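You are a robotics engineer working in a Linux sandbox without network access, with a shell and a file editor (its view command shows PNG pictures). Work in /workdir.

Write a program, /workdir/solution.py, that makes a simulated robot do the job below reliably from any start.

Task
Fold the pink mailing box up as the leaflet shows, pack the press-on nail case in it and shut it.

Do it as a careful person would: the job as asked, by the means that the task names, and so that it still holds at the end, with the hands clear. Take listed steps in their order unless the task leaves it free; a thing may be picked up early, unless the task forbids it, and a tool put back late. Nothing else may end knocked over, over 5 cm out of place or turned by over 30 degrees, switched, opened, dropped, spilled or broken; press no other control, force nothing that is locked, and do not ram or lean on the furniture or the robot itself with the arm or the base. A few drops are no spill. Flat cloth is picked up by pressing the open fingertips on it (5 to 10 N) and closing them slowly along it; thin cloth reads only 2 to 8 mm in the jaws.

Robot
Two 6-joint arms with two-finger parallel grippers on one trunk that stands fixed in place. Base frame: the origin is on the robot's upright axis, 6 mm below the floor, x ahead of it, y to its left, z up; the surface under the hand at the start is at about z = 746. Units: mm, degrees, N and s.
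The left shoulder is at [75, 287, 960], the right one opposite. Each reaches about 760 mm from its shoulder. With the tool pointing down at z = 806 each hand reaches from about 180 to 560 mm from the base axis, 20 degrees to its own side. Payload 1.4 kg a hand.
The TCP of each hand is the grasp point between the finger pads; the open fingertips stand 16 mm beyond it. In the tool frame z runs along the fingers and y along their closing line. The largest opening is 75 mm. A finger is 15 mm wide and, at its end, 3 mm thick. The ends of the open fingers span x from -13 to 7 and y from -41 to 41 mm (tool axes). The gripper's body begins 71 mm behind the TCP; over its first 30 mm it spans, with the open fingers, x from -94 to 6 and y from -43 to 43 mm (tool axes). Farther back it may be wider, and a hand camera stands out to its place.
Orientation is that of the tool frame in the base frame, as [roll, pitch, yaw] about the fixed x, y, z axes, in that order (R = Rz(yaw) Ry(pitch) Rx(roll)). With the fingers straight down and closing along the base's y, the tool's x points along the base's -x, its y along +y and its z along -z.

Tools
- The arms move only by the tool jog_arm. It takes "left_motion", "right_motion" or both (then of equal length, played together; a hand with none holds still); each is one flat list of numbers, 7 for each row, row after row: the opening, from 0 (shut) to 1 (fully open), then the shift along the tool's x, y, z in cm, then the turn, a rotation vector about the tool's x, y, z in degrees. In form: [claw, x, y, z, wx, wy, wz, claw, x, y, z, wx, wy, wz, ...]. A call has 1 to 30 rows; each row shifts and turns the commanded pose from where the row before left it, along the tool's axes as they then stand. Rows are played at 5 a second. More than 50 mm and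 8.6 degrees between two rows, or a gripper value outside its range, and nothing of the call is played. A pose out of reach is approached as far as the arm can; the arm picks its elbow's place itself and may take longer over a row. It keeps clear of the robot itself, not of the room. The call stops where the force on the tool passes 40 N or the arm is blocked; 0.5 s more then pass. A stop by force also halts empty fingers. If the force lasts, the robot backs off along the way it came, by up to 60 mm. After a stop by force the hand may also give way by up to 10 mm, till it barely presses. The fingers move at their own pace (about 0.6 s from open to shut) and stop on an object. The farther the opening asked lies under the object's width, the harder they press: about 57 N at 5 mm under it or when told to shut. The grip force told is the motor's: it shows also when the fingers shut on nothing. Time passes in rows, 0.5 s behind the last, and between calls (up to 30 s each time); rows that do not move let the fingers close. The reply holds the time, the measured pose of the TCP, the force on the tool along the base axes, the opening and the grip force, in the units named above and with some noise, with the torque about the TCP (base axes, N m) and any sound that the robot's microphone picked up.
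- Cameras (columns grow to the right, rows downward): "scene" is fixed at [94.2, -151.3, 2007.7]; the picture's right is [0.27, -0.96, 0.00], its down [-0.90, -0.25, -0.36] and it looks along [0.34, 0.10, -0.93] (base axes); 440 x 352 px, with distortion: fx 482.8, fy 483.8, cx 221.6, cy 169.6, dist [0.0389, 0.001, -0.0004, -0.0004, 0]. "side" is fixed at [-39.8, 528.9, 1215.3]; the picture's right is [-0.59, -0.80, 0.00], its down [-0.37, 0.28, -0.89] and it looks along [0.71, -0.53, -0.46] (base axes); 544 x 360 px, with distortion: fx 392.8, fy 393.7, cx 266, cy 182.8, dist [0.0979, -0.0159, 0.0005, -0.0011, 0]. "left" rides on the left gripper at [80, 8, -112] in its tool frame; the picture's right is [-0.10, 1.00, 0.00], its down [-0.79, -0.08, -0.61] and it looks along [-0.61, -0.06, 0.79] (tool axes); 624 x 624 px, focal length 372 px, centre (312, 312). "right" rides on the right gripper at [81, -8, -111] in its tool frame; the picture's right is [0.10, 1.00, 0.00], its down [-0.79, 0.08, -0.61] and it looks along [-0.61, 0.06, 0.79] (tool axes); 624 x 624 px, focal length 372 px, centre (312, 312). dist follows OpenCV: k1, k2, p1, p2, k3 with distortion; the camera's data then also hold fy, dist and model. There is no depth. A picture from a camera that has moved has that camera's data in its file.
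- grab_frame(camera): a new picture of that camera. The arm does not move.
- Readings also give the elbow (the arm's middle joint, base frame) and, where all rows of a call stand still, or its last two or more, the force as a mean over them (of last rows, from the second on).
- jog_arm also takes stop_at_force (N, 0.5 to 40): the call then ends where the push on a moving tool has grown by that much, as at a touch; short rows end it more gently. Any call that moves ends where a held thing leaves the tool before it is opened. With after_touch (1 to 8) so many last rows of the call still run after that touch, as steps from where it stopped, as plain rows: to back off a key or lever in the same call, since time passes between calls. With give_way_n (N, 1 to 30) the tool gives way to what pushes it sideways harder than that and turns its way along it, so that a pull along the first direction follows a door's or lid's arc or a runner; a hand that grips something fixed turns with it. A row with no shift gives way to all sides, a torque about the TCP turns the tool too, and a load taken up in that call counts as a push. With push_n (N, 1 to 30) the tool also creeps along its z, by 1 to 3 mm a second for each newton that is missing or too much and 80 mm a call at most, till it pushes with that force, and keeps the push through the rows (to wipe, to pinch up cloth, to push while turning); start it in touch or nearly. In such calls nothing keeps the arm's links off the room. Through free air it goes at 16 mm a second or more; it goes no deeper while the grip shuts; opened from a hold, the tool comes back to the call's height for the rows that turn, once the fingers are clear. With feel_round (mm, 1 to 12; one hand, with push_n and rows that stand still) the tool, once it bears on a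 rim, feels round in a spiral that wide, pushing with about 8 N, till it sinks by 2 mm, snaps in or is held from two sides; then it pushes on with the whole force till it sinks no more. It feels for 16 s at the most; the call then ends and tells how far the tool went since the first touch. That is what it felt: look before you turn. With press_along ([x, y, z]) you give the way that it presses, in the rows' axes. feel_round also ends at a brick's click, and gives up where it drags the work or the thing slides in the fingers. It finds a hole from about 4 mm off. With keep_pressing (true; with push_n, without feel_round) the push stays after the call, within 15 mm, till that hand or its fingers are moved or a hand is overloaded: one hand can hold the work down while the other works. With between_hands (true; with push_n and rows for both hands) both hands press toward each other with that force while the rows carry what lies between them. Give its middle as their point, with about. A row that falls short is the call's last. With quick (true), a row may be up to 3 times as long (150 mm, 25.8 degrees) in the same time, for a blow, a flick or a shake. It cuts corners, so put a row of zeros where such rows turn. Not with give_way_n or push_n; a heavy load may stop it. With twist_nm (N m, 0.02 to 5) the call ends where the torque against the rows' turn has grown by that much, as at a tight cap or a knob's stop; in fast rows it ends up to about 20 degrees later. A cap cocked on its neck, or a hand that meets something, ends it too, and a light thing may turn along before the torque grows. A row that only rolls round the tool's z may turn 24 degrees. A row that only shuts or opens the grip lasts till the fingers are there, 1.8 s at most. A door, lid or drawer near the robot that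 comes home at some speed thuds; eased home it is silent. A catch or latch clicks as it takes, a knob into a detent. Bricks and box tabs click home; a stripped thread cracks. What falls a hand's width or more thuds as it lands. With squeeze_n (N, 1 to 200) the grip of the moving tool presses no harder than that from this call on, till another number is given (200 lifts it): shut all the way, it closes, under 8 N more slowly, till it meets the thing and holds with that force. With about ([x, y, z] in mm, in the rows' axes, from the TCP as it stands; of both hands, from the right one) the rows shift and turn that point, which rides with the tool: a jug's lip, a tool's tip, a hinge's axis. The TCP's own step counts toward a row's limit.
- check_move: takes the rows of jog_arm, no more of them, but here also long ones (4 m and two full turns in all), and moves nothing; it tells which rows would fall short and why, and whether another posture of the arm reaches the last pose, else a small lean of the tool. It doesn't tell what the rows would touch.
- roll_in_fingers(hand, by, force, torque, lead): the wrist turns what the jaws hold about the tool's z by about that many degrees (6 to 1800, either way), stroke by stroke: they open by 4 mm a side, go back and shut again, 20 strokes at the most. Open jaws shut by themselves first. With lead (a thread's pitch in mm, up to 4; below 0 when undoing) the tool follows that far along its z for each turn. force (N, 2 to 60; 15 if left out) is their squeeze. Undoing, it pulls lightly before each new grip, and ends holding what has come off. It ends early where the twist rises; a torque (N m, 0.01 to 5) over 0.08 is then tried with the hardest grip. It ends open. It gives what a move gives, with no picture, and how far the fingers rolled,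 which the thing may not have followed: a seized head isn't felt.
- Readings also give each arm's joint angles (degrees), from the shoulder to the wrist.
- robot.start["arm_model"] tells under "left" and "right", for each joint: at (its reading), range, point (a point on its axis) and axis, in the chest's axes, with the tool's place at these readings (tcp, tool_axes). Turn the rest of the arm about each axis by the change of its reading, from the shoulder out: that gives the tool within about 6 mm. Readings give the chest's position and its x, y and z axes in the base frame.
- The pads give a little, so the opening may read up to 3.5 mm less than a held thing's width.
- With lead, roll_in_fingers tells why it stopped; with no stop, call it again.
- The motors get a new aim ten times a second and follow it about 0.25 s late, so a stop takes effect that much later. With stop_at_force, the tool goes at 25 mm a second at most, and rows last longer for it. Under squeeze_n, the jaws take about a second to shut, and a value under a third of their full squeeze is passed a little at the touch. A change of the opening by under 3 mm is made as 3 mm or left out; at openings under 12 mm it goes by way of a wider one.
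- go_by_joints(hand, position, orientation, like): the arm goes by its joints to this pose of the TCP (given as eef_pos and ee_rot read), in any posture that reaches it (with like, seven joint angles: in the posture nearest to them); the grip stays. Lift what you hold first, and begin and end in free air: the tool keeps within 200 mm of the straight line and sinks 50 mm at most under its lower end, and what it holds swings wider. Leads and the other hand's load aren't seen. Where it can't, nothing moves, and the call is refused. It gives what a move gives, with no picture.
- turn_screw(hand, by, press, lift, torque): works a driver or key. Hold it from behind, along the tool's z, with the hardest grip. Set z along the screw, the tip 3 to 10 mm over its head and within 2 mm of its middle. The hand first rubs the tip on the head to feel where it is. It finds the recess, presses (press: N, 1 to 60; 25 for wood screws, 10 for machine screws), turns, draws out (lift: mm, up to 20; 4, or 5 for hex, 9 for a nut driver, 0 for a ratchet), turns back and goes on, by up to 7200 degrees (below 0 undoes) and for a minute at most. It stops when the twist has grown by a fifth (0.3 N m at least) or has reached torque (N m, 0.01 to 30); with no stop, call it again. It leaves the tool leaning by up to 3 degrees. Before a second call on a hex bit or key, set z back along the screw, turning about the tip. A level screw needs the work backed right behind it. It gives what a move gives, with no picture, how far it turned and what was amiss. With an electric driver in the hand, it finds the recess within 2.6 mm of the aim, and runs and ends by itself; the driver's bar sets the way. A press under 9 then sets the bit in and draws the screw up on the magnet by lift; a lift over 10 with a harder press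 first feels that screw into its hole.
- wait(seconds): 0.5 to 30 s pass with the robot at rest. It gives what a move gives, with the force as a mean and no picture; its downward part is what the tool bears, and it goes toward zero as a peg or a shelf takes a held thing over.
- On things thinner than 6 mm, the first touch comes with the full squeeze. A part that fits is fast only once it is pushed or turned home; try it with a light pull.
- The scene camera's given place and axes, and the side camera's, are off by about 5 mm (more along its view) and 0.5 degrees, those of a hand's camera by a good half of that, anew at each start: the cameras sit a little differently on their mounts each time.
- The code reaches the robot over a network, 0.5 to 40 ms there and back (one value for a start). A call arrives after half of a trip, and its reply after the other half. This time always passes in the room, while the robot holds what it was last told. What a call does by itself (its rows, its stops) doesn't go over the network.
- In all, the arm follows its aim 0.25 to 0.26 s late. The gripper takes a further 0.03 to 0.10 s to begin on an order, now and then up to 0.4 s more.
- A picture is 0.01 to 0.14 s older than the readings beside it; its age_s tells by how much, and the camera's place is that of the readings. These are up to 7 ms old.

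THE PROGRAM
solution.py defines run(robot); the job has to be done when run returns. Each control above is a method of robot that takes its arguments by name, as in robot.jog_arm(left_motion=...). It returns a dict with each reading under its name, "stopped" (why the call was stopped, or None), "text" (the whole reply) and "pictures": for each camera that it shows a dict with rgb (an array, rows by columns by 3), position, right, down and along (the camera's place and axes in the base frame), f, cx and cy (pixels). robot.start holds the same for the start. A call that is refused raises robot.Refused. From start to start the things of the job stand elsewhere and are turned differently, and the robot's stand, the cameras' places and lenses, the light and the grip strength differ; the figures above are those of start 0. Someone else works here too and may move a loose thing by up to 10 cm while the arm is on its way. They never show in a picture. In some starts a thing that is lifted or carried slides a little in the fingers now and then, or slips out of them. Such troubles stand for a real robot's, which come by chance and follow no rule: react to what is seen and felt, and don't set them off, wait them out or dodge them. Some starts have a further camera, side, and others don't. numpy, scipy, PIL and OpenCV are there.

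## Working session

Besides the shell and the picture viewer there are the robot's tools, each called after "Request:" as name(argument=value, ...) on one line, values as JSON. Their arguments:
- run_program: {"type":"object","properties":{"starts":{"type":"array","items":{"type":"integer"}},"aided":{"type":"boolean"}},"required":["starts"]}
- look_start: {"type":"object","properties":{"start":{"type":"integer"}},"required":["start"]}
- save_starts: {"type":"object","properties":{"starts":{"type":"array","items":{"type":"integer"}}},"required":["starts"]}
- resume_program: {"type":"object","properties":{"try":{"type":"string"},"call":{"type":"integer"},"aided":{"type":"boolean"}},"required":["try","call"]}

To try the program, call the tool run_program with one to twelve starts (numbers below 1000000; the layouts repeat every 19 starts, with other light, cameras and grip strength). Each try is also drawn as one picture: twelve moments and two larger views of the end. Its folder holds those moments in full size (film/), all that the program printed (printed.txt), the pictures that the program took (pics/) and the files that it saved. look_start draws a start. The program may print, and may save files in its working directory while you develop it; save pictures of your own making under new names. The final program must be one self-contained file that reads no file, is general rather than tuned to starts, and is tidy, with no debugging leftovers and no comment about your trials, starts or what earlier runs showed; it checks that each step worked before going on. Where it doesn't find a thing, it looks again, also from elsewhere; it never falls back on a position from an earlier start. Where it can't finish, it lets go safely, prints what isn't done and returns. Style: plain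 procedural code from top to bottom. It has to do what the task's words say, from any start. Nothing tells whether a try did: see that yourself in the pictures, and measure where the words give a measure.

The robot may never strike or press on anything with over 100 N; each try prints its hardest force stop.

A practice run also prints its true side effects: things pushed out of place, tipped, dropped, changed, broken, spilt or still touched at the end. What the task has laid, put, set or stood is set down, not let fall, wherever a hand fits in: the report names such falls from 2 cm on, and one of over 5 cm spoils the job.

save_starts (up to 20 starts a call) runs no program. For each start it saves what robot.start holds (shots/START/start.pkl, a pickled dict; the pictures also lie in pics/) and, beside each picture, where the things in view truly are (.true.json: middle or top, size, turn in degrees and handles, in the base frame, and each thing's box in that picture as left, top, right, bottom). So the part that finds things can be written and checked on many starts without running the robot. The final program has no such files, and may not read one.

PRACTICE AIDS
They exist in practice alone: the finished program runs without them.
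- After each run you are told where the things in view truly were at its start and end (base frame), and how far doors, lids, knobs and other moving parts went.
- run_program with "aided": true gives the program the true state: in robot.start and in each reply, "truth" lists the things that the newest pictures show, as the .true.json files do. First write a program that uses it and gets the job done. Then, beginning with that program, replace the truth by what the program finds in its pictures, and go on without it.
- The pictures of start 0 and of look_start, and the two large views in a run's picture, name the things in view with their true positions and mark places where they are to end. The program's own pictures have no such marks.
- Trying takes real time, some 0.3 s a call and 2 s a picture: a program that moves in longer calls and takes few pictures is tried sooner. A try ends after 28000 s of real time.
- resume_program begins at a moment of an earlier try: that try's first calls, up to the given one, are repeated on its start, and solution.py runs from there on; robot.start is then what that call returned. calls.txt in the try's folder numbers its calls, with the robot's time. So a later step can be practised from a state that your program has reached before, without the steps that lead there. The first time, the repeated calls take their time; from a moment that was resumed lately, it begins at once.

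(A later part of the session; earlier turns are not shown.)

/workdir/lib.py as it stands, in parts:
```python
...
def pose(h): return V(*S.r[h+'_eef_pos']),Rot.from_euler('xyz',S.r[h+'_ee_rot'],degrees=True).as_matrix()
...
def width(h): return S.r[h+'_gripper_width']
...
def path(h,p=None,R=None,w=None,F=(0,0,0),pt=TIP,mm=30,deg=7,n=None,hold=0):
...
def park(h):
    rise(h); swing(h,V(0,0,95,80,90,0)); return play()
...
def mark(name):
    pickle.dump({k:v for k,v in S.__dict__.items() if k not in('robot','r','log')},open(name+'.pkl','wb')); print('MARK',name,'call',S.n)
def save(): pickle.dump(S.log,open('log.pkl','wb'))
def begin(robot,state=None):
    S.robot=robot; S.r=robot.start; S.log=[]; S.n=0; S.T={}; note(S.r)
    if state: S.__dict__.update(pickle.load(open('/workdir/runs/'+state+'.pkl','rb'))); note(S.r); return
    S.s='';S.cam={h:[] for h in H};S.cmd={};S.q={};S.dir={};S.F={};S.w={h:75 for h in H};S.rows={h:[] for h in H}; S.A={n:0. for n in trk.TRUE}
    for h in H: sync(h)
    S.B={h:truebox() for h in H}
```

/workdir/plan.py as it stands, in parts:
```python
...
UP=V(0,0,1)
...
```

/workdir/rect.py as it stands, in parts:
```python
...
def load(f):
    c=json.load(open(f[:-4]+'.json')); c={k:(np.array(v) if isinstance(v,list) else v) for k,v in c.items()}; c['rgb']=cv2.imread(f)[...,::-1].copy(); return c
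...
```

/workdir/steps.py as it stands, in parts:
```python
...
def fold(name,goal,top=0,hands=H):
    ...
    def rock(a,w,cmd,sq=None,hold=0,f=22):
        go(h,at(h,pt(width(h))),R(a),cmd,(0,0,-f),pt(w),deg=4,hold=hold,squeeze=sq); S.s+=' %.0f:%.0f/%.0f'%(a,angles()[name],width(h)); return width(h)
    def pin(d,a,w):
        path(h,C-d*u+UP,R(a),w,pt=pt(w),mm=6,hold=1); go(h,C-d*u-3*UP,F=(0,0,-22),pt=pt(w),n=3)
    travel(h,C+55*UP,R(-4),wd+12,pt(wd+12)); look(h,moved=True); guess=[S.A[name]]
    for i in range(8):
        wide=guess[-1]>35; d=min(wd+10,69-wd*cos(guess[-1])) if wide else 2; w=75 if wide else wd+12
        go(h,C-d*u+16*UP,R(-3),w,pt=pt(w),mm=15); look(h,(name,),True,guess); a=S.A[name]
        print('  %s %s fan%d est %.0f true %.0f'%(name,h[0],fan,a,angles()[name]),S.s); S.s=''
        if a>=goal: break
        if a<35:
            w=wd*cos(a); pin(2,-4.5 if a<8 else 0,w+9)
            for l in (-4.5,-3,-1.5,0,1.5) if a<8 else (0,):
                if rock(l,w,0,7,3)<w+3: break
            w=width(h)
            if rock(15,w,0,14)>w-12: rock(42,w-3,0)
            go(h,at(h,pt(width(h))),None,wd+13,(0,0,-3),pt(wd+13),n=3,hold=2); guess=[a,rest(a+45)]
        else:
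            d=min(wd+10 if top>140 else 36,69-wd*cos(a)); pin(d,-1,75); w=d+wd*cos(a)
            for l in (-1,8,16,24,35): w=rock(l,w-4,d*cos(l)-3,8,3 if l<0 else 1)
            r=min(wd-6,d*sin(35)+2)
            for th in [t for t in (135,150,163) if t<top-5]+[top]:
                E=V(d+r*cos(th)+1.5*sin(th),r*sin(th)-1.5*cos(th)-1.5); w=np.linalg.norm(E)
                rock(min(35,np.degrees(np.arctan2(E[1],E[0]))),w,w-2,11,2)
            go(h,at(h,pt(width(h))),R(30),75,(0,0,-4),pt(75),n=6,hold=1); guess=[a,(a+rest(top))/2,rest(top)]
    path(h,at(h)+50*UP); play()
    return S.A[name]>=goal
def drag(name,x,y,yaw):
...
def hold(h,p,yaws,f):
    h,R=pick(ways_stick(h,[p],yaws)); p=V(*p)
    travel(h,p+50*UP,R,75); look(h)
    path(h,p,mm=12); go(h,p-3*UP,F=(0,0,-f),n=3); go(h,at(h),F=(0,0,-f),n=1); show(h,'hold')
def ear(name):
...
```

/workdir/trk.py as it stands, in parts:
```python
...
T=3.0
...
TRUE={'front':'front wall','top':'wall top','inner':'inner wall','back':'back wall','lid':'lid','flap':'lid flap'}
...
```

```bash
cd /workdir; cat trk.py; cat ak.py; cat rect.py; cat lg.py
```

```text
import numpy as np, cv2
from scipy.spatial.transform import Rotation as Rot
from rect import proj,load,hit,ray
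T=3.0
def mir(p): return [(-x,y) for x,y in p[::-1]]
def sym(p): return p+mir(p)
# name: (parent, hinge point, hinge axis, outline)
PAN={'base':(None,None,None,sym([(86.5,-69),(86.5,69)])),
 'front':('base',(0,-69),(-1,0),sym([(87.5,-112),(87.5,-69)])),
 'top':('front',(0,-112),(-1,0),sym([(84,-119),(84,-112)])),
 'inner':('top',(0,-119),(-1,0),sym([(29,-160),(31,-163),(64,-163),(66,-160),(81,-160),(83,-119)])),
 'back':('base',(0,69),(1,0),sym([(86.5,69),(86.5,112)])),
 'lid':('back',(0,112),(1,0),sym([(82.5,112),(82.5,240)])),
 'flap':('lid',(0,240),(1,0),sym([(76.5,240),(65.5,275)]))}
for s,n in ((1,'R'),(-1,'L')):
    f=(lambda p:p) if s>0 else mir
    PAN['side'+n]=('base',(s*86.5,0),(0,-s),f([(86.5,-65.7),(129.2,-65.7),(129.2,65.7),(86.5,65.7)]))
    PAN['fear'+n]=('side'+n,(0,-65.7),(-1,0),f([(89.5,-65.7),(89.5,-121.5),(117,-121.5),(127,-101),(127,-65.7)]))
    PAN['bear'+n]=('side'+n,(0,65.7),(1,0),f([(89.5,65.7),(127,65.7),(127,96),(116,116),(89.5,116)]))
    PAN['wing'+n]=('lid',(s*82,0),(0,-s),f([(82.5,119),(90,121),(97,127),(105,137),(116,155.5),(116,219.5),(82.5,233)]))
NAMES=list(PAN)
TRUE={'front':'front wall','top':'wall top','inner':'inner wall','back':'back wall','lid':'lid','flap':'lid flap'}
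for n,w in (('L','left'),('R','right')): TRUE.update({'side'+n:w+' side','fear'+n:w+' front ear','bear'+n:w+' back ear','wing'+n:w+' lid wing'})
def frames(A):
    F={'base':(np.eye(3),np.zeros(3))}
    for n in NAMES[1:]:
        par,p,ax,_=PAN[n]; p=np.array([*p,T/2]); Q=Rot.from_rotvec(np.radians(A.get(n,0))*np.array([*ax,0])).as_matrix()
        R,t=F[par]; F[n]=(R@Q,t+R@(p-Q@p))
    return F
def inpoly(P,x,y):
    P=np.array(P); ins=np.zeros(x.shape,bool)
    for (a,b),(c,d) in zip(P,np.roll(P,-1,0)):
        if b!=d: ins^=((b>y)!=(d>y))&(x<(c-a)*(y-b)/(d-b)+a)
    return ins
def samples(step=4):
    out=[]
    for k,n in enumerate(NAMES):
        P=np.array(PAN[n][3],float)
        polys=[P]
        if n=='base': polys+=[np.array(q) for q in (SLOT,mir(SLOT))]
        for P in polys:
          for a,b in zip(P,np.roll(P,-1,0)):
            L=np.linalg.norm(b-a); m=max(1,int(L/step)); u=(b-a)/L; nr=np.array([u[1],-u[0]])
            for t in (np.arange(m)+.5)/m:
                p=a+(b-a)*t; o=p+nr*.3
                nb=[j for j,x in enumerate(NAMES) if x!=n and inpoly(PAN[x][3],o[:1],o[1:])[0]]
                out.append((k,*p,*nr,nb[0] if nb else -1))
    return np.array(out)
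SLOT=[(29,-65),(29,-60.3),(66,-60.3),(66,-65)]
SM=samples()

def feat(rgb):
    f=np.log(cv2.GaussianBlur(rgb.astype(np.float32),(0,0),.7)+12)
    return f[...,0]+1.3*f[...,2]-2.3*f[...,1], f.mean(-1)
def hulls(w):
    out=[]
    for s in (1,-1):
        f=lambda rows:np.array([(x,s*(w/2+y),z) for xs,t,z in rows for x in xs for y in (0,t)],float)
        out+=[f([((-6,6),2.5,16),((-28,6),7,-8)]),f([((-28,6),7,-8),((-65,6),23,-46)]),f([((-94,7),24,-52),((-94,7),24,-71),((-65,6),23,-46)])]
    bx=lambda xs,ys,zs:np.array([(x,y,z) for x in xs for y in ys for z in zs],float)
    return out+[bx((-94,8),(-45,45),(-66,-95)),bx((-80,-8),(-36,36),(-95,-200))]
def handmask(c,hands,grow=5):
    m=np.zeros(c['rgb'].shape[:2],np.uint8)
    for p,R,w in hands:
        for H in hulls(w):
            P=p+H@R.T; P=P[(P-c['position'])@c['along']>5]
            if len(P)>2: cv2.fillConvexPoly(m,cv2.convexHull(np.clip(proj(c,P),-3000,3000).astype(np.int32)),1)
    return cv2.dilate(m,np.ones((2*grow+1,)*2,np.uint8))
def hidden(P,k,eye,F):
    hid=np.zeros(len(P),bool)
    for j,n in enumerate(NAMES):
        R,t=F[n]; e=R.T@(eye-t); Q=(P-t)@R
        for z in (0.1,T-.1):
            s=(z-e[2])/(Q[:,2]-e[2]+1e-9); X=e+s[:,None]*(Q-e)
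            hid|=(s>0)&(s<.995)&(k!=j)&inpoly(PAN[n][3],X[:,0],X[:,1])
    return hid
def place(L,k,F):
    R=np.array([F[n][0] for n in NAMES])[k]; t=np.array([F[n][1] for n in NAMES])[k]
    return np.einsum('nij,nj->ni',R,L)+t
def visible(c,o,R,A,mask,skip=()):
    F=frames(A); eye=R.T@(c['position']-o)
    S=SM[(SM[:,5]<0)&~np.isin(SM[:,0],[NAMES.index(n) for n in skip])]; k=S[:,0].astype(int)
    h=np.array([(F[n][0].T@(eye-F[n][1]))[2] for n in NAMES])[k]
    L=np.c_[S[:,1:3],np.where(h>T/2,T,0)]; P=place(L,k,F)
    W=lambda L:o+place(L,k,F)@R.T
    front=(W(L)-c['position'])@c['along']>30
    uv=proj(c,W(L)); tg=proj(c,W(L+np.c_[-S[:,4],S[:,3],0*h]))-uv; ou=proj(c,W(L+np.c_[S[:,3:5],0*h]))-uv
    n=np.c_[tg[:,1],-tg[:,0]]; n/=np.linalg.norm(n,axis=1,keepdims=True)+1e-9; wide=(n*ou).sum(1); n*=np.sign(wide)[:,None]
    Hh,Ww=mask.shape; ok=front&(uv>4).all(1)&(uv<[Ww-5,Hh-5]).all(1)&(abs(h)>.12*np.linalg.norm(P-eye,axis=1))
    ok[ok]=mask[uv[ok,1].astype(int),uv[ok,0].astype(int)]==0
    ok[ok]=~hidden(P[ok],k[ok],eye,F)
    return L[ok],k[ok],uv[ok],n[ok]
def profile(img,uv,n,r):
    s=np.arange(-r,r+1.); P=(uv[:,None]+s[None,:,None]*n[:,None]-.5).astype(np.float32)
    return cv2.remap(img,P[...,0],P[...,1],cv2.INTER_LINEAR,borderMode=cv2.BORDER_REPLICATE)
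def fit(c,o,R,A,mask,free=(),radii=(12,8,5,3,3),sig=(8,3),skip=(),sa=10,wide=50):
    M,V=feat(c['rgb']); A0=dict(A); x=np.zeros(6+len(free)); piv=c['position']+c['along']*140
    sg=np.r_[[sig[0]]*3,[sig[1]]*3,[sa]*len(free)]; rng=np.random.default_rng(0); mk=mask.astype(np.float32)
    def state(x):
        Q=Rot.from_rotvec(np.radians(x[3:6])).as_matrix()
        return piv+Q@(o-piv)+x[:3],Q@R,{**A0,**{n:A0.get(n,0)+d for n,d in zip(free,x[6:])}}
    def measure(x,r):
        L,k,uv,n=visible(c,*state(x),mask,skip)
        if len(L)<10: return None
        p=profile(M,uv,n,r+3); bad=profile(mk,uv,n,r+3)[:,2:-2]>0
        g=(p[:,:-4]+p[:,1:-3]-p[:,3:-1]-p[:,4:])/2; g[bad]=0
        def res(x):
            o1,R1,A1=state(x); return ((proj(c,o1+place(L,k,frames(A1))@R1.T)-uv)*n).sum(1)
        e=res(x); return L,k,uv,n,g,np.array([(res(x+.01*v)-e)/.01 for v in np.eye(len(x))]).T
    for r in ((wide,wide//2) if wide else ()):
        m=measure(x,r)
        if m is None: return None
        L,k,uv,n,g,J=m; g=np.clip((g-.04)/.12,0,1).astype(np.float32); a=np.arange(len(g))
        D=rng.normal(size=(3000,len(x)))*sg*(r/wide)
        for b in (6,4,3,2,1.5):
            G=cv2.GaussianBlur(cv2.dilate(g,np.ones((1,2*int(b/2)+1),np.uint8)),(0,1),b/2,sigmaY=.01); G[:,[0,-1]]=0
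            sc=G[a,np.clip(np.rint(D@J.T).astype(int)+r+1,0,2*r+2)].sum(1)-1.5*(((x+D)/sg)**2).sum(1)
            E=D[np.argsort(-sc)[:40]]
            C=np.linalg.inv(J.T@J/len(J)/b**2*len(x)+np.diag(4/sg**2))
            D=np.r_[E,E[rng.integers(0,40,1500)]+rng.multivariate_normal(0*x,C,1500)]
        x=x+E[0]
    for r in radii:
        m=measure(x,r)
        if m is None: return None
        L,k,uv,n,g,J=m
        s=np.arange(-r-1,r+2.); i=(np.minimum(g,.3)*(1-.5*(s/r)**2)+g*.05)[:,1:-1].argmax(1)+1; a=np.arange(len(i))
        g0,g1,g2=g[a,i-1],g[a,i],g[a,i+1]
        d=s[i]+np.clip(.5*(g0-g2)/np.minimum(g0-2*g1+g2,-1e-6),-.5,.5); w=np.clip((g1-.04)/.1,0,1); dx=0*x
        for sc in (r/2,r/3,r/4,r/5):
            ww=w/(1+((J@dx-d)/max(sc,.8))**2)**2/max(1,r/4)**2*.3
            Hs=J.T@(J*ww[:,None])+np.diag(1/sg**2); dx=np.linalg.solve(Hs,J.T@(ww*d)-x/sg**2)
        x=x+dx
    e=J@dx-d; good=(abs(e)<1.5)&(w>.3)
    return dict(pose=state(x),n=len(e),frac=good.mean(),rms=np.sqrt((e[good]**2).mean()),sd=np.sqrt(np.diag(np.linalg.inv(Hs))),x=x,good=good,L=L,k=k,e=e)
def draw(c,o,R,A,mask=None,im=None):
    im=c['rgb'][...,::-1].copy() if im is None else im
    mask=np.zeros(im.shape[:2],np.uint8) if mask is None else mask
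    L,k,uv,n=visible(c,o,R,A,mask)
    for u in uv: cv2.circle(im,tuple(((u-.5)*4).round().astype(int)),3,(0,255,0),-1,cv2.LINE_AA,2)
    cv2.drawContours(im,cv2.findContours(mask,cv2.RETR_LIST,cv2.CHAIN_APPROX_NONE)[0],-1,(255,128,0),1)
    return im
def finger_shift(c,p,R,w,inset=-.7):
    "where the camera truly sits against its given place (tool axes), from the outline of the fingertips"
    V=feat(c['rgb'])[1]; A=[]; b=[]; q=[]
    for s in (1,-1):
        K=np.array([(x,s*(w/2-inset+t),z) for x,t,z in ((6,5.2,0),(6,2.5,16),(6,0,16),(-6,0,16),(-24,0,-3.6))])
        U=proj(c,p+K@R.T); uv=[]; n=[]
        for a,e,m in zip(U,U[1:],(10,6,12,10)):
            t=(e-a)/np.linalg.norm(e-a); uv+=[a+(e-a)*(i+.5)/m for i in range(m)]; n+=[s*np.array([t[1],-t[0]])]*m
        uv=np.array(uv); n=np.array(n); n*=np.sign(-n[12,1]); d=np.zeros(2)
        for span,step,gap in ((28,1,2),(1.5,.125,1)):
            g=np.arange(-span,span+.01,step); D=d+np.stack(np.meshgrid(g,g),-1).reshape(-1,1,2)
            at=lambda k:cv2.remap(V,*np.moveaxis((uv+D+k*n-.5).astype(np.float32),-1,0),cv2.INTER_LINEAR)
            sc=np.tanh((at(gap)-at(-gap))/(.3*gap if gap>1 else 2)).mean(1); d=D[sc.argmax(),0]
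            if gap>1: q.append(sc.max())
        X=p+R@K[1]; A+=list(np.array([proj(c,X-e)-proj(c,X) for e in R.T]).T); b+=list(d)
    x=np.linalg.lstsq(np.array(A),np.array(b),rcond=None)[0]
    return x,min(q),np.abs(np.array(A)@x-b).max()
import numpy as np
from scipy.spatial.transform import Rotation as Rot
SIGN={'left':1,'right':-1}
LO=np.array([-148,-88,2,-88,2,-118.]); HI=np.array([173,118,175,88,178,118.])
R0=np.array([[0,0,1],[0,1,0],[-1,0,0.]]); WR=np.array([-44,0,-166.3])
def turn(axis,deg):
    c,s=np.cos(np.radians(deg)),np.sin(np.radians(deg)); i,j=(axis+1)%3,(axis+2)%3
    R=np.eye(3); R[i,i]=R[j,j]=c; R[i,j]=-s; R[j,i]=s; return R
Rx=lambda a:turn(0,a); Ry=lambda a:turn(1,a); Rz=lambda a:turn(2,a)
def chain(h,q):
    s=SIGN[h]; A=Rz(-s*q[0]); p1=np.array([60,300*s,960.]); p2=p1+A@[20,0,0]
    p3=p2+A@Ry(q[1])@[0,0,264]; p4=p3+A@Ry(q[1]+q[2]-90)@[245,0,60]
    Bm=A@Ry(q[1]+q[2]+q[3]-90); p5=p4+Bm@[74,0,0]; R=Bm@Rz(s*(q[4]-90))@Rx(-s*q[5])@R0
    return p5-R@WR,R,np.array([p1,p2,p3,p4,p5,p5]),np.array([[0,0,-s],A[:,1],A[:,1],A[:,1],s*Bm[:,2],-s*R[:,2]])
HULL=np.array([[0,0,16],[90,8,-125],[-90,0,-80],[-45,60,-90],[-45,-60,-90],WR])
def ik(h,p,R):
    "joints and margin (degrees; below 0 = out of reach)"
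    s=SIGN[h]; W=p+R@WR-[60,300*s,960]; az=np.arctan2(W[...,1],W[...,0]); M=R@R0.T; c,n=np.cos(az)[...,None],np.sin(az)[...,None]
    M0,M1=c*M[...,0,:]+n*M[...,1,:],c*M[...,1,:]-n*M[...,0,:]
    b=np.arctan2(-M[...,2,0],M0[...,0]); g=np.arcsin(np.clip(M1[...,0],-1,1)); d=np.arctan2(-M1[...,2],M1[...,1])
    r=np.hypot(W[...,0],W[...,1])-20-74*np.cos(b); z=W[...,2]+74*np.sin(b); D=np.hypot(r,z); L1,L2=264,252.24
    e=np.arccos(np.clip((D*D-L1*L1-L2*L2)/(2*L1*L2),-1,1)); q2=np.arctan2(r,z)-np.arctan2(L2*np.sin(e),L1+L2*np.cos(e))
    q=np.degrees(np.stack([-s*az,q2,e,b-q2-e,s*g,-s*d],-1))+[0,0,13.76,76.24,90,0]
    body=p[...,0]+(R[...,0,:]@HULL.T).min(-1)-180
    return q,np.minimum(np.minimum(q-LO,HI-q).min(-1),np.minimum((L1+L2-D)/2,body/3))
import json,cv2,numpy as np
def load(f):
    c=json.load(open(f[:-4]+'.json')); c={k:(np.array(v) if isinstance(v,list) else v) for k,v in c.items()}; c['rgb']=cv2.imread(f)[...,::-1].copy(); return c
def proj(c,P):
    d=P-c['position']; z=d@c['along']; x=d@c['right']/z; y=d@c['down']/z
    if 'dist' in c:
        k1,k2,p1,p2,k3=c['dist']; r=x*x+y*y; s=1+k1*r+k2*r*r+k3*r**3
        x,y=x*s+2*p1*x*y+p2*(r+2*x*x),y*s+p1*(r+2*y*y)+2*p2*x*y
    return np.stack([x*c['f']+c['cx'],y*c.get('fy',c['f'])+c['cy']],-1)
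def rect(c,o,yaw,s=3,x=(-150,150),y=(-180,300)):
    X,Y=np.meshgrid(np.arange(x[0],x[1],1/s),np.arange(y[1],y[0],-1/s))
    a=np.radians(yaw); P=np.stack([o[0]+X*np.cos(a)-Y*np.sin(a),o[1]+X*np.sin(a)+Y*np.cos(a),X*0+o[2]],-1)
    uv=proj(c,P).astype(np.float32)
    return cv2.remap(c['rgb'],uv[...,0],uv[...,1],cv2.INTER_CUBIC)
if __name__=='__main__':
    from mont import mont
    ims=[rect(load(f'runs/003_start17/pics/{n}_left.png'),[476,105,741],58.9,2)[...,::-1] for n in ('031','034','045')]
    mont(ims,'tmp/a.png',3)
def ray(c,uv):
    uv=np.array(uv,float); x=(uv[...,0]-c['cx'])/c['f']; y=(uv[...,1]-c['cy'])/c.get('fy',c['f'])
    if 'dist' in c:
        x0,y0=x,y
        for _ in range(5):
            r=x*x+y*y; s=1+c['dist'][0]*r+c['dist'][1]*r*r; x,y=x0/s,y0/s
    return x[...,None]*c['right']+y[...,None]*c['down']+c['along']
def hit(c,uv,z):
    d=ray(c,uv); return c['position']+d*((z-c['position'][2])/d[...,2])[...,None]
import pickle,sys,numpy as np
from scipy.spatial.transform import Rotation as Rot
from ak import *
np.set_printoptions(precision=1,suppress=True,linewidth=200)
run,h,yaw,a,b=sys.argv[1],sys.argv[2],float(sys.argv[3]),int(sys.argv[4]),int(sys.argv[5])
Lg=pickle.load(open('runs/%s/log.pkl'%run,'rb')); B=Rz(yaw)
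for i,r in list(enumerate(Lg))[a:b]:
    p=np.array(r[h+'_eef_pos']); R=Rot.from_euler('xyz',r[h+'_ee_rot'],degrees=True).as_matrix(); w=r[h+'_gripper_width']
    T={t['name']:t for t in r.get('truth',[])}; o=np.array(T['pink mailing box']['centre']) if 'pink mailing box' in T else np.zeros(3)
    print(i,'t%.0f'%r['time_s'],'tips',B.T@(p+R@[0,w/2,16]-o),B.T@(p+R@[0,-w/2,16]-o),'w',w,'gf',r[h+'_gripper_force'],'F',B.T@r[h+'_wrist_force'],'T',(B.T@r[h+'_torque']*10),'box',B.T@o)
```

View /workdir/start0/pics/000_side.png

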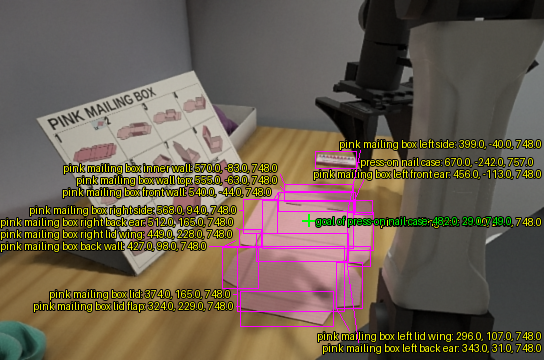

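```bash
cd /workdir; ls runs; ls runs/024_start9; cat runs/024_start9/printed.txt | cut -c1-220; python -c "
import json
for t in json.load(open('shots/0/pics/000_scene.true.json')): print(t)
" | cut -c1-400
```

```text
002_start17
003_start17
004_start0
005_start0
006_start0
007_start0
008_start0
009_start0
010_start0
011_start4
012_start4
013_start4
014_start4
015_start16
016_start16
016_start8
017_start1
018_start16
018_start7
019_start16
019_start7
020_start16
020_start8
021_start16
022_start16
023_start16
024_start9
bears.pkl
calls.txt
ears.pkl
film
film.png
log.pkl
look005l.jpg
look007l.jpg
look014l.jpg
look021l.jpg
look028l.jpg
look035l.jpg
look039l.jpg
look045l.jpg
look048l.jpg
look050l.jpg
look056l.jpg
look062l.jpg
look068l.jpg
look074l.jpg
look081l.jpg
look087l.jpg
look094l.jpg
look104r.jpg
look108l.jpg
look118l.jpg
look120l.jpg
look130l.jpg
look134l.jpg
look138r.jpg
look148r.jpg
look150r.jpg
look160r.jpg
pics
printed.txt
sides.pkl
solution.py
  pick 6 of 28 score 10
  sideL l fan20 est 1 true 0 
  sideL l fan20 est 14 true 14  -4:0/41 15:16/38 42:43/38
  sideL l fan20 est 24 true 23  0:14/40 15:27/40 42:55/39
  sideL l fan20 est 32 true 31  0:24/39 15:39/38 42:67/36
  sideL l fan20 est 64 true 64  0:34/45 15:62/34 42:128/2
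  drag left 0 1.0
dragged w 2.5 #45 [415  45 730] 18 t0 sideL=64
  pick 9 of 28 score 10
  sideR l fan-20 est 1 true 0 
  sideR l fan-20 est 1 true 0  -4:-0/39 15:0/17
  sideR l fan-20 est 2 true 0  -4:-0/39 15:0/12
  sideR l fan-20 est 2 true 0  -4:-0/45 15:0/28
  sideR l fan-20 est 2 true 0  -4:0/39 15:0/20
  sideR l fan-20 est 2 true 1  -4:0/41 15:16/40 42:0/0
  sideR l fan-20 est 3 true 1  -4:0/42 15:0/11
  sideR l fan-20 est 3 true 1  -4:0/39 15:0/32 42:0/0
MARK sides call 102
  pick 2 of 8 score 15
   hold r at [ -6.  -95.6   3.2] err [-1.1  0.1  1. ] F [ 4.1 -0.2 17.2] w 74.8
  pick 0 of 10 score 13
bearL 0 11 18 49 108 136 155 155 est 91 #118 [418  50 730] 16 t0 sideL=55 bearL=83 sideR=4
  pick 0 of 10 score 14
bearR 0 0 0 0 0 0 0 0 est 4 #130 [418  50 730] 16 t0 sideL=55 bearL=82 sideR=4
MARK bears call 132
  pick 0 of 8 score 15
   hold l at [ -2.1 103.    1.2] err [0.5 2.2 0.3] F [ 3.5 -1.7 16.4] w 74.3
  pick 0 of 10 score 13
fearL 0 8 13 32 90 138 158 158 est 85 #148 [417  48 730] 15 t0 sideL=56 fearL=86 bearL=82 sideR=4
  pick 7 of 10 score 10
fearR 1 1 1 1 1 1 1 1 est 1 #160 [417  48 730] 16 t0 sideL=56 fearL=86 bearL=82 sideR=4
MARK ears call 162
end #162 [415  49 730] 15 t0 sideL=56 fearL=84 bearL=82 sideR=4
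time_s
things
```

```bash
cd /workdir; cat > lg2.py <<'E'
import pickle,sys,numpy as np
from scipy.spatial.transform import Rotation as Rot
from ak import *
import trk
np.set_printoptions(precision=1,suppress=True,linewidth=200)
run,h,name,out,a,b=sys.argv[1],sys.argv[2],sys.argv[3],float(sys.argv[4]),int(sys.argv[5]),int(sys.argv[6])
Lg=pickle.load(open('runs/%s/log.pkl'%run,'rb')); T={}
for i,r in list(enumerate(Lg))[:b]:
    T.update({t['name'].replace('pink mailing box ',''):t for t in r.get('truth',[])})
    if i<a: continue
    o=np.array(T['pink mailing box']['centre']); d=np.array(T['back wall']['pivot'])-T['front wall']['pivot']
    B=Rz(np.degrees(np.arctan2(d[1],d[0]))-90+out)
    p=np.array(r[h+'_eef_pos']); R=Rot.from_euler('xyz',r[h+'_ee_rot'],degrees=True).as_matrix(); w=r[h+'_gripper_width']
    t=sorted([B.T@(p+R@[0,s*w/2,16]-o) for s in (1,-1)],key=lambda x:x[0])
    F=B.T@r[h+'_wrist_force']; M=B.T@r[h+'_torque']+np.cross(B.T@(p-o)-t[0],F)/1000
    print(i,'in',t[0][::2],'out',t[1][::2],'w',w,'gf',r[h+'_gripper_force'],'F',F,'Min',M*10,'ang %.0f'%T[trk.TRUE[name]]['now'])
E
python lg2.py 024_start9 left sideL 180 3 22; echo; python lg2.py 024_start9 left sideR 0 38 62
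```

```text
3 in [88.3 57. ] out [143.2  53.1] w 55.0 gf 0.1 F [ 0.2 -0.4  0.6] Min [-0.6 -0.1  0.2] ang 0
4 in [84.4 17. ] out [139.2  15.5] w 55.0 gf 0.0 F [ 0.7 -1.1  0.8] Min [ 0.5 -0.2 -0. ] ang 0
5 in [85.9 -0.9] out [137.5  -2. ] w 51.7 gf 0.2 F [-1.3 -1.  24.1] Min [-1.2 -6.5 -1.3] ang 0
6 in [86.3 -0.1] out [126.9  -1.4] w 40.7 gf 18.6 F [ 0.4 -0.8 20.4] Min [-0.2  0.4  0.2] ang 0
7 in [85.5  2.1] out [122.6  12.1] w 38.5 gf 15.1 F [ 0.  -0.7 24.4] Min [-1.6  2.9  0.7] ang 16
8 in [82.3  4.2] out [110.7  30. ] w 38.4 gf 14.5 F [ 0.2 -1.7 24.8] Min [-1.7  2.7 -0.2] ang 43
9 in [85.3  7.4] out [125.1  46.9] w 56.1 gf 0.1 F [-2.3  2.5  3.4] Min [-0.7 -0.3 -0.3] ang 14
10 in [81.2 18.1] out [137.4  16.7] w 56.4 gf 0.0 F [-1.   2.4 -0.7] Min [-0.8 -0.4  0.6] ang 14
11 in [85.3  0.6] out [135.7   1.9] w 50.5 gf 0.0 F [ 0.4 -0.8 25.2] Min [-1.6  0.5 -0.1] ang 14
12 in [85.  -0.4] out [124.9   0.1] w 40.0 gf 6.8 F [ 0.2  1.2 20.9] Min [-1.8  1.   0.7] ang 14
13 in [83.   1.7] out [121.3  11.6] w 39.6 gf 13.9 F [ 1.8 -0.7 23.6] Min [-1.   2.2 -0.4] ang 27
14 in [80.5  3.6] out [109.4  29.5] w 38.9 gf 10.2 F [ 1.2 -2.9 25. ] Min [ 2.1  3.  -1.5] ang 55
15 in [83.6  7.7] out [123.3  46.5] w 55.6 gf 0.1 F [-0.4  3.1  2.8] Min [-0.6 -0.7  0.1] ang 23
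16 in [81.3 19.1] out [137.1  16.9] w 55.9 gf 0.1 F [-0.3  2.4 -0.4] Min [-0.6 -0.2  0.4] ang 23
17 in [83.7 -0.9] out [133.3   0.5] w 49.8 gf 0.1 F [ 0.8 -1.  25.4] Min [-1.8  0.9 -0.4] ang 23
18 in [84.3 -0.9] out [123.4  -0.3] w 39.2 gf 8.6 F [ 1.1  1.1 22.1] Min [-1.2  1.   0.7] ang 24
19 in [82.4  1.6] out [119.2  11.5] w 38.2 gf 10.8 F [ 1.  -3.  24.3] Min [ 0.8  2.4 -2. ] ang 39
20 in [80.7  4.1] out [107.5  28.7] w 36.5 gf 11.4 F [ 0.4 -2.3 23.7] Min [ 1.1  2.1 -0.8] ang 67
21 in [83.4  7.8] out [122.6  46.7] w 55.3 gf 0.1 F [-1.8  3.3  2.7] Min [-0.9 -0.2 -0.1] ang 31

38 in [90.2 58.9] out [145.1  52.4] w 55.4 gf 0.0 F [1.6 0.4 0.7] Min [0.5 0.1 0.2] ang 0
39 in [87.5 15.9] out [142.7  11.3] w 55.4 gf 0.1 F [ 1.1 -0.4 -1.5] Min [-0.1  0.8 -0.3] ang 0
40 in [89.8  1.4] out [141.4  -3. ] w 51.9 gf 0.0 F [-3.   1.2 21.7] Min [  0.7 -11.3   1.2] ang 0
41 in [92.6  0.7] out [131.7  -2.1] w 39.3 gf 10.9 F [ 1.3 -1.2 20.9] Min [ 2.  -0.3  0.2] ang -0
42 in [88.8 -1.8] out [105.2   1.7] w 16.8 gf 0.1 F [-1.3  1.7 20.4] Min [ 0.3 -0.3  0.4] ang 0
43 in [93.5  1.2] out [147.3  15.1] w 55.7 gf 0.2 F [-2.2  2.   5.4] Min [ 0.  -0.4  0.7] ang 0
44 in [88.2 22.4] out [143.9  18.6] w 55.9 gf 0.0 F [-4.1  2.7  1. ] Min [-0.2 -0.9  1.1] ang 0
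45 in [89.2  0.9] out [141.1  -3.3] w 52.2 gf 0.1 F [-4.9  1.1 25.4] Min [  1.5 -14.    1.3] ang 0
46 in [92.8  0.1] out [131.8  -2.7] w 39.2 gf 6.2 F [ 0.6  0.6 19.2] Min [ 0.8 -1.4  0. ] ang -0
47 in [90.5 -1.8] out [102.4   0.7] w 12.2 gf 0.0 F [-0.3 -0.4 21.9] Min [ 1.3  0.7 -0.2] ang 0
48 in [94.5  1.4] out [148.   15.7] w 55.4 gf 0.1 F [-1.9  1.4  3.9] Min [-0.1 -1.1  0.6] ang 0
49 in [87.2 21.3] out [142.7  17.5] w 55.7 gf 0.0 F [-1.5  1.5  0.8] Min [ 0.3 -0.7  0.9] ang 0
50 in [87.4  1.3] out [139.2  -3.3] w 52.1 gf 0.0 F [-4.   2.3 24.1] Min [  0.9 -12.8   1.3] ang 0
51 in [87.2  0.6] out [132.2  -2.6] w 45.2 gf 4.3 F [-0.8  0.  20.6] Min [ 1.3 -4.9  0.4] ang -0
52 in [83.1 -2.2] out [110.5   3.7] w 28.1 gf 0.1 F [-0.2  0.5 19.3] Min [ 0.8 -1.2 -0.1] ang 0
53 in [88.   1.9] out [142.1  16.2] w 56.1 gf 0.1 F [-3.2  2.8  4.4] Min [-0.3 -1.4  1.1] ang 0
54 in [86.  20.5] out [141.8  16.4] w 56.1 gf 0.0 F [-3.3  2.2  0.3] Min [ 0.2 -0.9  1.3] ang 0
55 in [88.3  1.2] out [139.   -3.4] w 51.0 gf 0.1 F [-6.   2.5 23.9] Min [  0.6 -12.9   1.4] ang 0
56 in [92.4  0.3] out [131.5  -2.5] w 39.3 gf 7.3 F [ 1.8 -0.8 19.4] Min [ 1.5  0.2 -0.3] ang 0
57 in [88.9 -2.5] out [108.7   1.7] w 20.3 gf 0.1 F [-0.5 -0.2 20.6] Min [ 0.9 -0.2 -0.3] ang 0
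58 in [93.6  1.4] out [147.8  15.6] w 56.1 gf 0.0 F [-1.7  1.5  5.2] Min [ 0.1 -1.1  0.7] ang 0
59 in [88.2 19.7] out [144.3  15.7] w 56.3 gf 0.1 F [-4.2  2.4  1. ] Min [-0.3 -1.   1.1] ang 0
60 in [88.6  1.8] out [140.9  -2.9] w 52.6 gf 0.0 F [-3.5  0.6 25.1] Min [  1.4 -13.7   1.1] ang 0
61 in [90.7  0.4] out [131.4  -2.6] w 41.0 gf 9.4 F [ 0.7 -0.5 19.4] Min [ 1.8 -1.3  0.7] ang 0
```

```bash
cd /workdir; python - <<'E'
s=open('steps.py').read()
old=s[s.index("        if a<35:\n"):s.index("            w=width(h)\n            if rock(15")]
new='''        if a<35:
            w=wd*cos(a)+1; pin(3,0,w+8); l=0
            for j in range(8*(a<8)):
                share=-np.cross(UP,u)@(S.B[h][1].T@(S.r[h+'_torque']+np.cross(-pose(h)[1]@pt(width(h))/1000,S.r[h+'_wrist_force']))); S.s+=' M%.2f'%share
                if .2<share<.65: break
                l+=1.5 if share>.5 else -1.5; go(h,at(h,pt(width(h))),R(l),None,(0,0,-22),pt(width(h)),n=1)
            for l in l+np.arange(0,6,1.5) if a<8 else (0,):
                if rock(l,w,0,7,3)<w+3: break
'''
s=s.replace(old,new)
open('steps.py','w').write(s)
E
cat > solution.py <<'E'
import sys; sys.path.insert(0,'/workdir')
from steps import *
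def run(robot):
    begin(robot); S.quiet=1
    fold('sideL',64,136); drag('sideL',415,50,15); fold('sideR',64,136)
    park(L); park(Rr); mark('sides')
    hold(Rr,(0,-95,3),(-90,-120,-150,180),18)
    ear('bearL'); ear('bearR'); park(L); park(Rr); mark('bears')
    hold(L,(0,95,3),(90,120,150,180),18)
    ear('fearL'); ear('fearR'); park(Rr); park(L); mark('ears')
    st('end'); save()
E
```

```text
(no output)
```

Request:
run_program(starts=[9,1], aided=true)

```text
start 9: the program ran to its end; ended at 266 s after 188 calls; force stops 0; side effects: none; picture: runs/025_start9/film.png
truly, at the start (base frame, mm): pink mailing box middle [426.0, -8.0, 732.0], turned 30.0 degrees; press-on nail case middle [610.0, -260.0, 741.0], turned 13.0 degrees; pink mailing box inside top [425.0, -6.0, 733.0], turned 30.0 degrees; pink mailing box lid middle [337.0, 145.0, 732.0], turned to 0.0 degrees (shut 90.0, open 0.0); pink mailing box back wall middle [380.0, 71.0, 732.0], turned to -0.0 degrees (shut 90.0, open 0.0); pink mailing box left lid wing middle [251.0, 98.0, 732.0], turned to 0.0 degrees (shut 90.0, open 0.0); pink mailing box left back ear middle [287.0, 16.0, 732.0], turned to 0.0 degrees (shut 90.0, open 0.0); pink mailing box lid flap middle [297.0, 215.0, 732.0], turned to 0.0 degrees (shut 90.0, open 0.0); pink mailing box left side middle [332.0, -62.0, 732.0], turned to 0.0 degrees (shut 90.0, open 0.0); pink mailing box right lid wing middle [421.0, 196.0, 732.0], turned to 0.0 degrees (shut 90.0, open 0.0); pink mailing box right back ear middle [474.0, 124.0, 732.0], turned to 0.0 degrees (shut 90.0, open 0.0); pink mailing box right side middle [519.0, 47.0, 732.0], turned to 0.0 degrees (shut 90.0, open 0.0); pink mailing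 box front wall middle [471.0, -86.0, 732.0], turned to -0.0 degrees (shut 90.0, open 0.0); pink mailing box left front ear middle [379.0, -142.0, 732.0], turned to -0.0 degrees (shut 90.0, open 0.0); pink mailing box wall top middle [484.0, -108.0, 732.0], turned to -0.0 degrees (shut 90.0, open 0.0); pink mailing box right front ear middle [566.0, -34.0, 732.0], turned to -0.0 degrees (shut 90.0, open 0.0)
truly, at the end (base frame, mm): pink mailing box middle [395.0, 48.0, 732.0], turned 17.0 degrees; press-on nail case middle [610.0, -260.0, 741.0], turned 13.0 degrees; pink mailing box inside top [394.0, 50.0, 733.0], turned 17.0 degrees; pink mailing box lid flap middle [320.0, 294.0, 732.0], turned to 0.0 degrees (shut 90.0, open 0.0); pink mailing box lid middle [344.0, 217.0, 732.0], turned to 0.1 degrees (shut 90.0, open 0.0); pink mailing box left lid wing middle [249.0, 191.0, 732.0], turned to 0.0 degrees (shut 90.0, open 0.0); pink mailing box right lid wing middle [437.0, 248.0, 732.0], turned to 0.0 degrees (shut 90.0, open 0.0); pink mailing box left back ear middle [279.0, 107.0, 752.0], turned to 3.9 degrees (shut 90.0, open 0.0); pink mailing box right back ear middle [448.0, 138.0, 762.0], turned to 77.7 degrees (shut 90.0, open 0.0); pink mailing box back wall middle [368.0, 135.0, 732.0], turned to -0.0 degrees (shut 90.0, open 0.0); pink mailing box left front ear middle [332.0, -68.0, 752.0], turned to 2.2 degrees (shut 90.0, open 0.0); pink mailing box inner wall middle [435.0, -86.0, 732.0], turned to 0.6 degrees (shut 90.0, open 0.0); pink mailing box left side middle [304.0, 21.0, 752.0], turned to 67.2 degrees (shut 90.0, open 0.0); pink mailing box wall top middle [428.0, -63.0, 732.0], turned to 0.3 degrees (shut 90.0, open 0.0); pink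 mailing box right side middle [488.0, 76.0, 750.0], turned to 59.2 degrees (shut 90.0, open 0.0); pink mailing box front wall middle [421.0, -39.0, 732.0], turned to 0.0 degrees (shut 90.0, open 0.0)
truly, parts that move: pink mailing box lid turns from 90 (shut) to 0 (open) degrees: 0 at the start, -0.3 to 0.7 on the way, 0.1 at the end; pink mailing box back wall turns from 90 (shut) to 0 (open) degrees: -0 at the start, -0.9 to 0.2 on the way, -0 at the end; pink mailing box left lid wing turns from 90 (shut) to 0 (open) degrees: 0 at the start, 0 to 0 on the way, 0 at the end; pink mailing box left back ear turns from 90 (shut) to 0 (open) degrees: 0 at the start, 0 to 16.6 on the way, 3.9 at the end; pink mailing box lid flap turns from 90 (shut) to 0 (open) degrees: 0 at the start, 0 to 0 on the way, 0 at the end; pink mailing box left side turns from 90 (shut) to 0 (open) degrees: 0 at the start, 0 to 129.2 on the way, 67.2 at the end; pink mailing box right lid wing turns from 90 (shut) to 0 (open) degrees: 0 at the start, 0 to 0 on the way, 0 at the end; pink mailing box right back ear turns from 90 (shut) to 0 (open) degrees: 0 at the start, 0 to 146.1 on the way, 77.7 at the end
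  pick 6 of 28 score 10
  sideL l fan20 est 0 true 0 
  sideL l fan20 est 17 true 16  M-0.14 M-0.04 M0.26 -3:0/46 15:16/41 42:43/39
  sideL l fan20 est 27 true 26  0:16/41 15:31/40 42:59/39
  sideL l fan20 est 35 true 34  0:26/39 15:41/38 42:70/36
  sideL l fan20 est 50 true 49  0:57/32 15:99/4
  sideL l fan20 est 67 true 67  -1:57/54 8:92/34 16:105/32 24:111/31 35:123/27 35:129/24
  drag left 0 1.0
dragged w 2.4 #56 [412  50 730] 19 t0 sideL=67
  pick 9 of 28 score 10
  sideR l fan-20 est -1 true 0 
  sideR l fan-20 est -0 true 0  M-0.01 M0.03 M0.79 M-0.00 M0.59 -3:0/44 15:0/13
  sideR l fan-20 est 5 true 4  M0.00 M0.11 M0.78 M-0.05 M0.89 M-0.05 M1.03 M-0.01 -3:1/41 15:18/41 42:4/13
  sideR l fan-20 est 19 true 20  M0.03 M0.02 M0.89 M-0.02 M0.84 M-0.07 M0.75 M-0.03 -3:5/41 15:21/40 42:49/38
  sideR l fan-20 est 29 true 29  0:20/41 15:36/39 42:63/38
  sideR l fan-20 est 36 true 35  0:30/39 15:47/36 42:75/34
  sideR l fan-20 est 70 true 71  -1:56/57 8:89/38 16:108/31 24:121/27 35:125/25 35:131/22
MARK sides call 128
  pick 2 of 8 score 15
   hold r at [ -5.7 -95.9   5.4] err [-1.1 -0.5  1.1] F [ 2.9 -0.8 16.1] w 74.8
  pick 0 of 10 score 7
bearL 1 11 15 17 9 4 4 4 est 3 #144 [398  48 730] 17 t0 sideL=68 bearL=4 sideR=71
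  pick 0 of 10 score 14
bearR 1 10 25 61 104 135 146 146 est 85 #156 [398  48 730] 17 t0 sideL=67 bearL=4 sideR=65 bearR=78
MARK bears call 158
  pick 0 of 8 score 14
   hold l at [ -4.  101.6   1.9] err [-0.4  1.7  0.3] F [ 3.6 -1.7 18. ] w 74.8
  pick 0 of 10 score 13
fearL 1 11 15 14 5 5 2 2 est 1 #174 [396  47 730] 17 t0 sideL=68 bearL=4 sideR=65 bearR=78
  pick 7 of 10 score 11
fearR 7 17 37 63 94 122 143 143 est 77 #186 [396  47 730] 17 t0 sideL=67 bearL=4 sideR=59 fearR=77 bearR=78
MARK ears call 188
end #188 [395  48 730] 17 t0 sideL=67 bearL=4 sideR=59 fearR=76 bearR=78

start 1: the program ran to its end; ended at 259 s after 171 calls; force stops 0; side effects: none; picture: runs/025_start1/film.png
truly, at the start (base frame, mm): pink mailing box middle [491.0, 52.0, 736.0], turned 46.0 degrees; press-on nail case middle [602.0, -168.0, 746.0], turned 167.0 degrees; pink mailing box inside top [490.0, 53.0, 738.0], turned 46.0 degrees; pink mailing box left lid wing middle [294.0, 105.0, 736.0], turned to 0.0 degrees (shut 90.0, open 0.0); pink mailing box lid middle [364.0, 174.0, 736.0], turned to 0.0 degrees (shut 90.0, open 0.0); pink mailing box left back ear middle [352.0, 36.0, 736.0], turned to 0.0 degrees (shut 90.0, open 0.0); pink mailing box lid flap middle [305.0, 230.0, 736.0], turned to 0.0 degrees (shut 90.0, open 0.0); pink mailing box back wall middle [426.0, 115.0, 736.0], turned to -0.0 degrees (shut 90.0, open 0.0); pink mailing box left side middle [417.0, -26.0, 736.0], turned to 0.0 degrees (shut 90.0, open 0.0); pink mailing box left front ear middle [484.0, -90.0, 736.0], turned to -0.0 degrees (shut 90.0, open 0.0); pink mailing box right lid wing middle [430.0, 247.0, 736.0], turned to 0.0 degrees (shut 90.0, open 0.0);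 pink mailing box right back ear middle [501.0, 192.0, 736.0], turned to 0.0 degrees (shut 90.0, open 0.0); pink mailing box right side middle [566.0, 130.0, 736.0], turned to 0.0 degrees (shut 90.0, open 0.0); pink mailing box front wall middle [557.0, -11.0, 736.0], turned to -0.0 degrees (shut 90.0, open 0.0); pink mailing box wall top middle [575.0, -28.0, 736.0], turned to -0.0 degrees (shut 90.0, open 0.0); pink mailing box inner wall middle [593.0, -45.0, 736.0], turned to 0.0 degrees (shut 90.0, open 0.0)
truly, at the end (base frame, mm): pink mailing box middle [395.0, 40.0, 736.0], turned 16.0 degrees; press-on nail case middle [602.0, -168.0, 746.0], turned 167.0 degrees; pink mailing box inside top [394.0, 42.0, 738.0], turned 16.0 degrees; pink mailing box lid flap middle [325.0, 288.0, 737.0], turned to 0.0 degrees (shut 90.0, open 0.0); pink mailing box lid middle [347.0, 210.0, 736.0], turned to 0.2 degrees (shut 90.0, open 0.0); pink mailing box left lid wing middle [252.0, 185.0, 736.0], turned to 0.0 degrees (shut 90.0, open 0.0); pink mailing box right lid wing middle [440.0, 239.0, 736.0], turned to 0.0 degrees (shut 90.0, open 0.0); pink mailing box left back ear middle [305.0, 86.0, 766.0], turned to 82.5 degrees (shut 90.0, open 0.0); pink mailing box right back ear middle [450.0, 129.0, 767.0], turned to 78.4 degrees (shut 90.0, open 0.0); pink mailing box back wall middle [370.0, 127.0, 736.0], turned to -0.1 degrees (shut 90.0, open 0.0); pink mailing box left front ear middle [345.0, -46.0, 767.0], turned to 82.1 degrees (shut 90.0, open 0.0); pink mailing box inner wall middle [433.0, -95.0, 736.0], turned to 0.2 degrees (shut 90.0, open 0.0); pink mailing box wall top middle [426.0, -71.0, 736.0], turned to -0.2 degrees (shut 90.0, open 0.0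); pink mailing box left side middle [303.0, 14.0, 756.0], turned to 64.0 degrees (shut 90.0, open 0.0); pink mailing box front wall middle [420.0, -47.0, 736.0], turned to 0.2 degrees (shut 90.0, open 0.0); pink mailing box right side middle [489.0, 67.0, 755.0], turned to 57.7 degrees (shut 90.0, open 0.0)
truly, parts that move: pink mailing box left lid wing turns from 90 (shut) to 0 (open) degrees: 0 at the start, 0 to 0 on the way, 0 at the end; pink mailing box lid turns from 90 (shut) to 0 (open) degrees: 0 at the start, 0 to 0.6 on the way, 0.2 at the end; pink mailing box left back ear turns from 90 (shut) to 0 (open) degrees: 0 at the start, -0.5 to 155.4 on the way, 82.5 at the end; pink mailing box lid flap turns from 90 (shut) to 0 (open) degrees: 0 at the start, 0 to 0 on the way, 0 at the end; pink mailing box back wall turns from 90 (shut) to 0 (open) degrees: -0 at the start, -0.3 to 0.7 on the way, -0.1 at the end; pink mailing box left side turns from 90 (shut) to 0 (open) degrees: 0 at the start, 0 to 134.4 on the way, 64 at the end; pink mailing box left front ear turns from 90 (shut) to 0 (open) degrees: -0 at the start, -0.5 to 154.7 on the way, 82.1 at the end; pink mailing box right lid wing turns from 90 (shut) to 0 (open) degrees: 0 at the start, 0 to 0 on the way, 0 at the end
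  pick 6 of 28 score 10
  sideL l fan20 est 1 true 0 
  sideL l fan20 est 18 true 17  M-0.05 M-0.04 M0.23 -3:0/46 15:19/44 42:45/39
  sideL l fan20 est 27 true 27  0:18/40 15:33/40 42:60/38
  sideL l fan20 est 35 true 35  0:28/40 15:44/37 42:72/35
  sideL l fan20 est 42 true 41  0:43/40 15:88/20
  sideL l fan20 est 70 true 70  -1:61/54 8:96/34 16:109/32 24:115/31 35:128/26 35:134/23
  drag right 15 1.0
dragged w 2.4 #57 [428  42 734] 16 t0 sideL=67
  pick 9 of 28 score 10
  sideR l fan-20 est 1 true 0 
  sideR l fan-20 est 10 true 7  M0.17 M0.06 M0.11 M1.42 M-0.00 M1.34 M0.03 M1.33 -3:1/46 15:19/45 42:7/20
  sideR l fan-20 est 21 true 20  0:10/44 15:24/43 42:50/39
  sideR l fan-20 est 29 true 29  0:23/47 15:40/44 42:65/36
  sideR l fan-20 est 36 true 35  0:32/42 15:49/36 42:76/34
  sideR l fan-20 est 70 true 70  -1:37/68 8:64/56 16:98/36 24:117/28 35:130/24 35:130/24
MARK sides call 111
  pick 2 of 8 score 15
   hold r at [ -5.8 -97.7  -0.1] err [-0.6 -0.4  1. ] F [ 0.6  3.4 17.9] w 74.8
  pick 0 of 10 score 7
bearL -0 10 27 63 100 135 155 155 est 40 #127 [397  40 734] 16 t0 sideL=64 bearL=84 sideR=70
  pick 0 of 10 score 15
bearR 6 14 36 68 106 134 148 148 est 40 #139 [397  40 734] 16 t0 sideL=64 bearL=83 sideR=66 bearR=79
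MARK bears call 141
  pick 0 of 8 score 14
   hold l at [ -7.8 102.3  -1.3] err [-0.9  1.3 -0.1] F [ 2.1  0.  18.1] w 74.4
  pick 0 of 10 score 13
fearL 3 12 30 66 105 137 155 155 est 86 #157 [396  39 734] 16 t0 sideL=64 fearL=83 bearL=83 sideR=66 bearR=78
  pick 6 of 10 score 12
fearR 7 17 32 57 82 126 146 146 est 60 #169 [396  39 734] 16 t0 sideL=64 fearL=82 bearL=82 sideR=58 fearR=78 bearR=78
MARK ears call 171
end #171 [395  40 734] 16 t0 sideL=64 fearL=82 bearL=82 sideR=58 fearR=77 bearR=78
```

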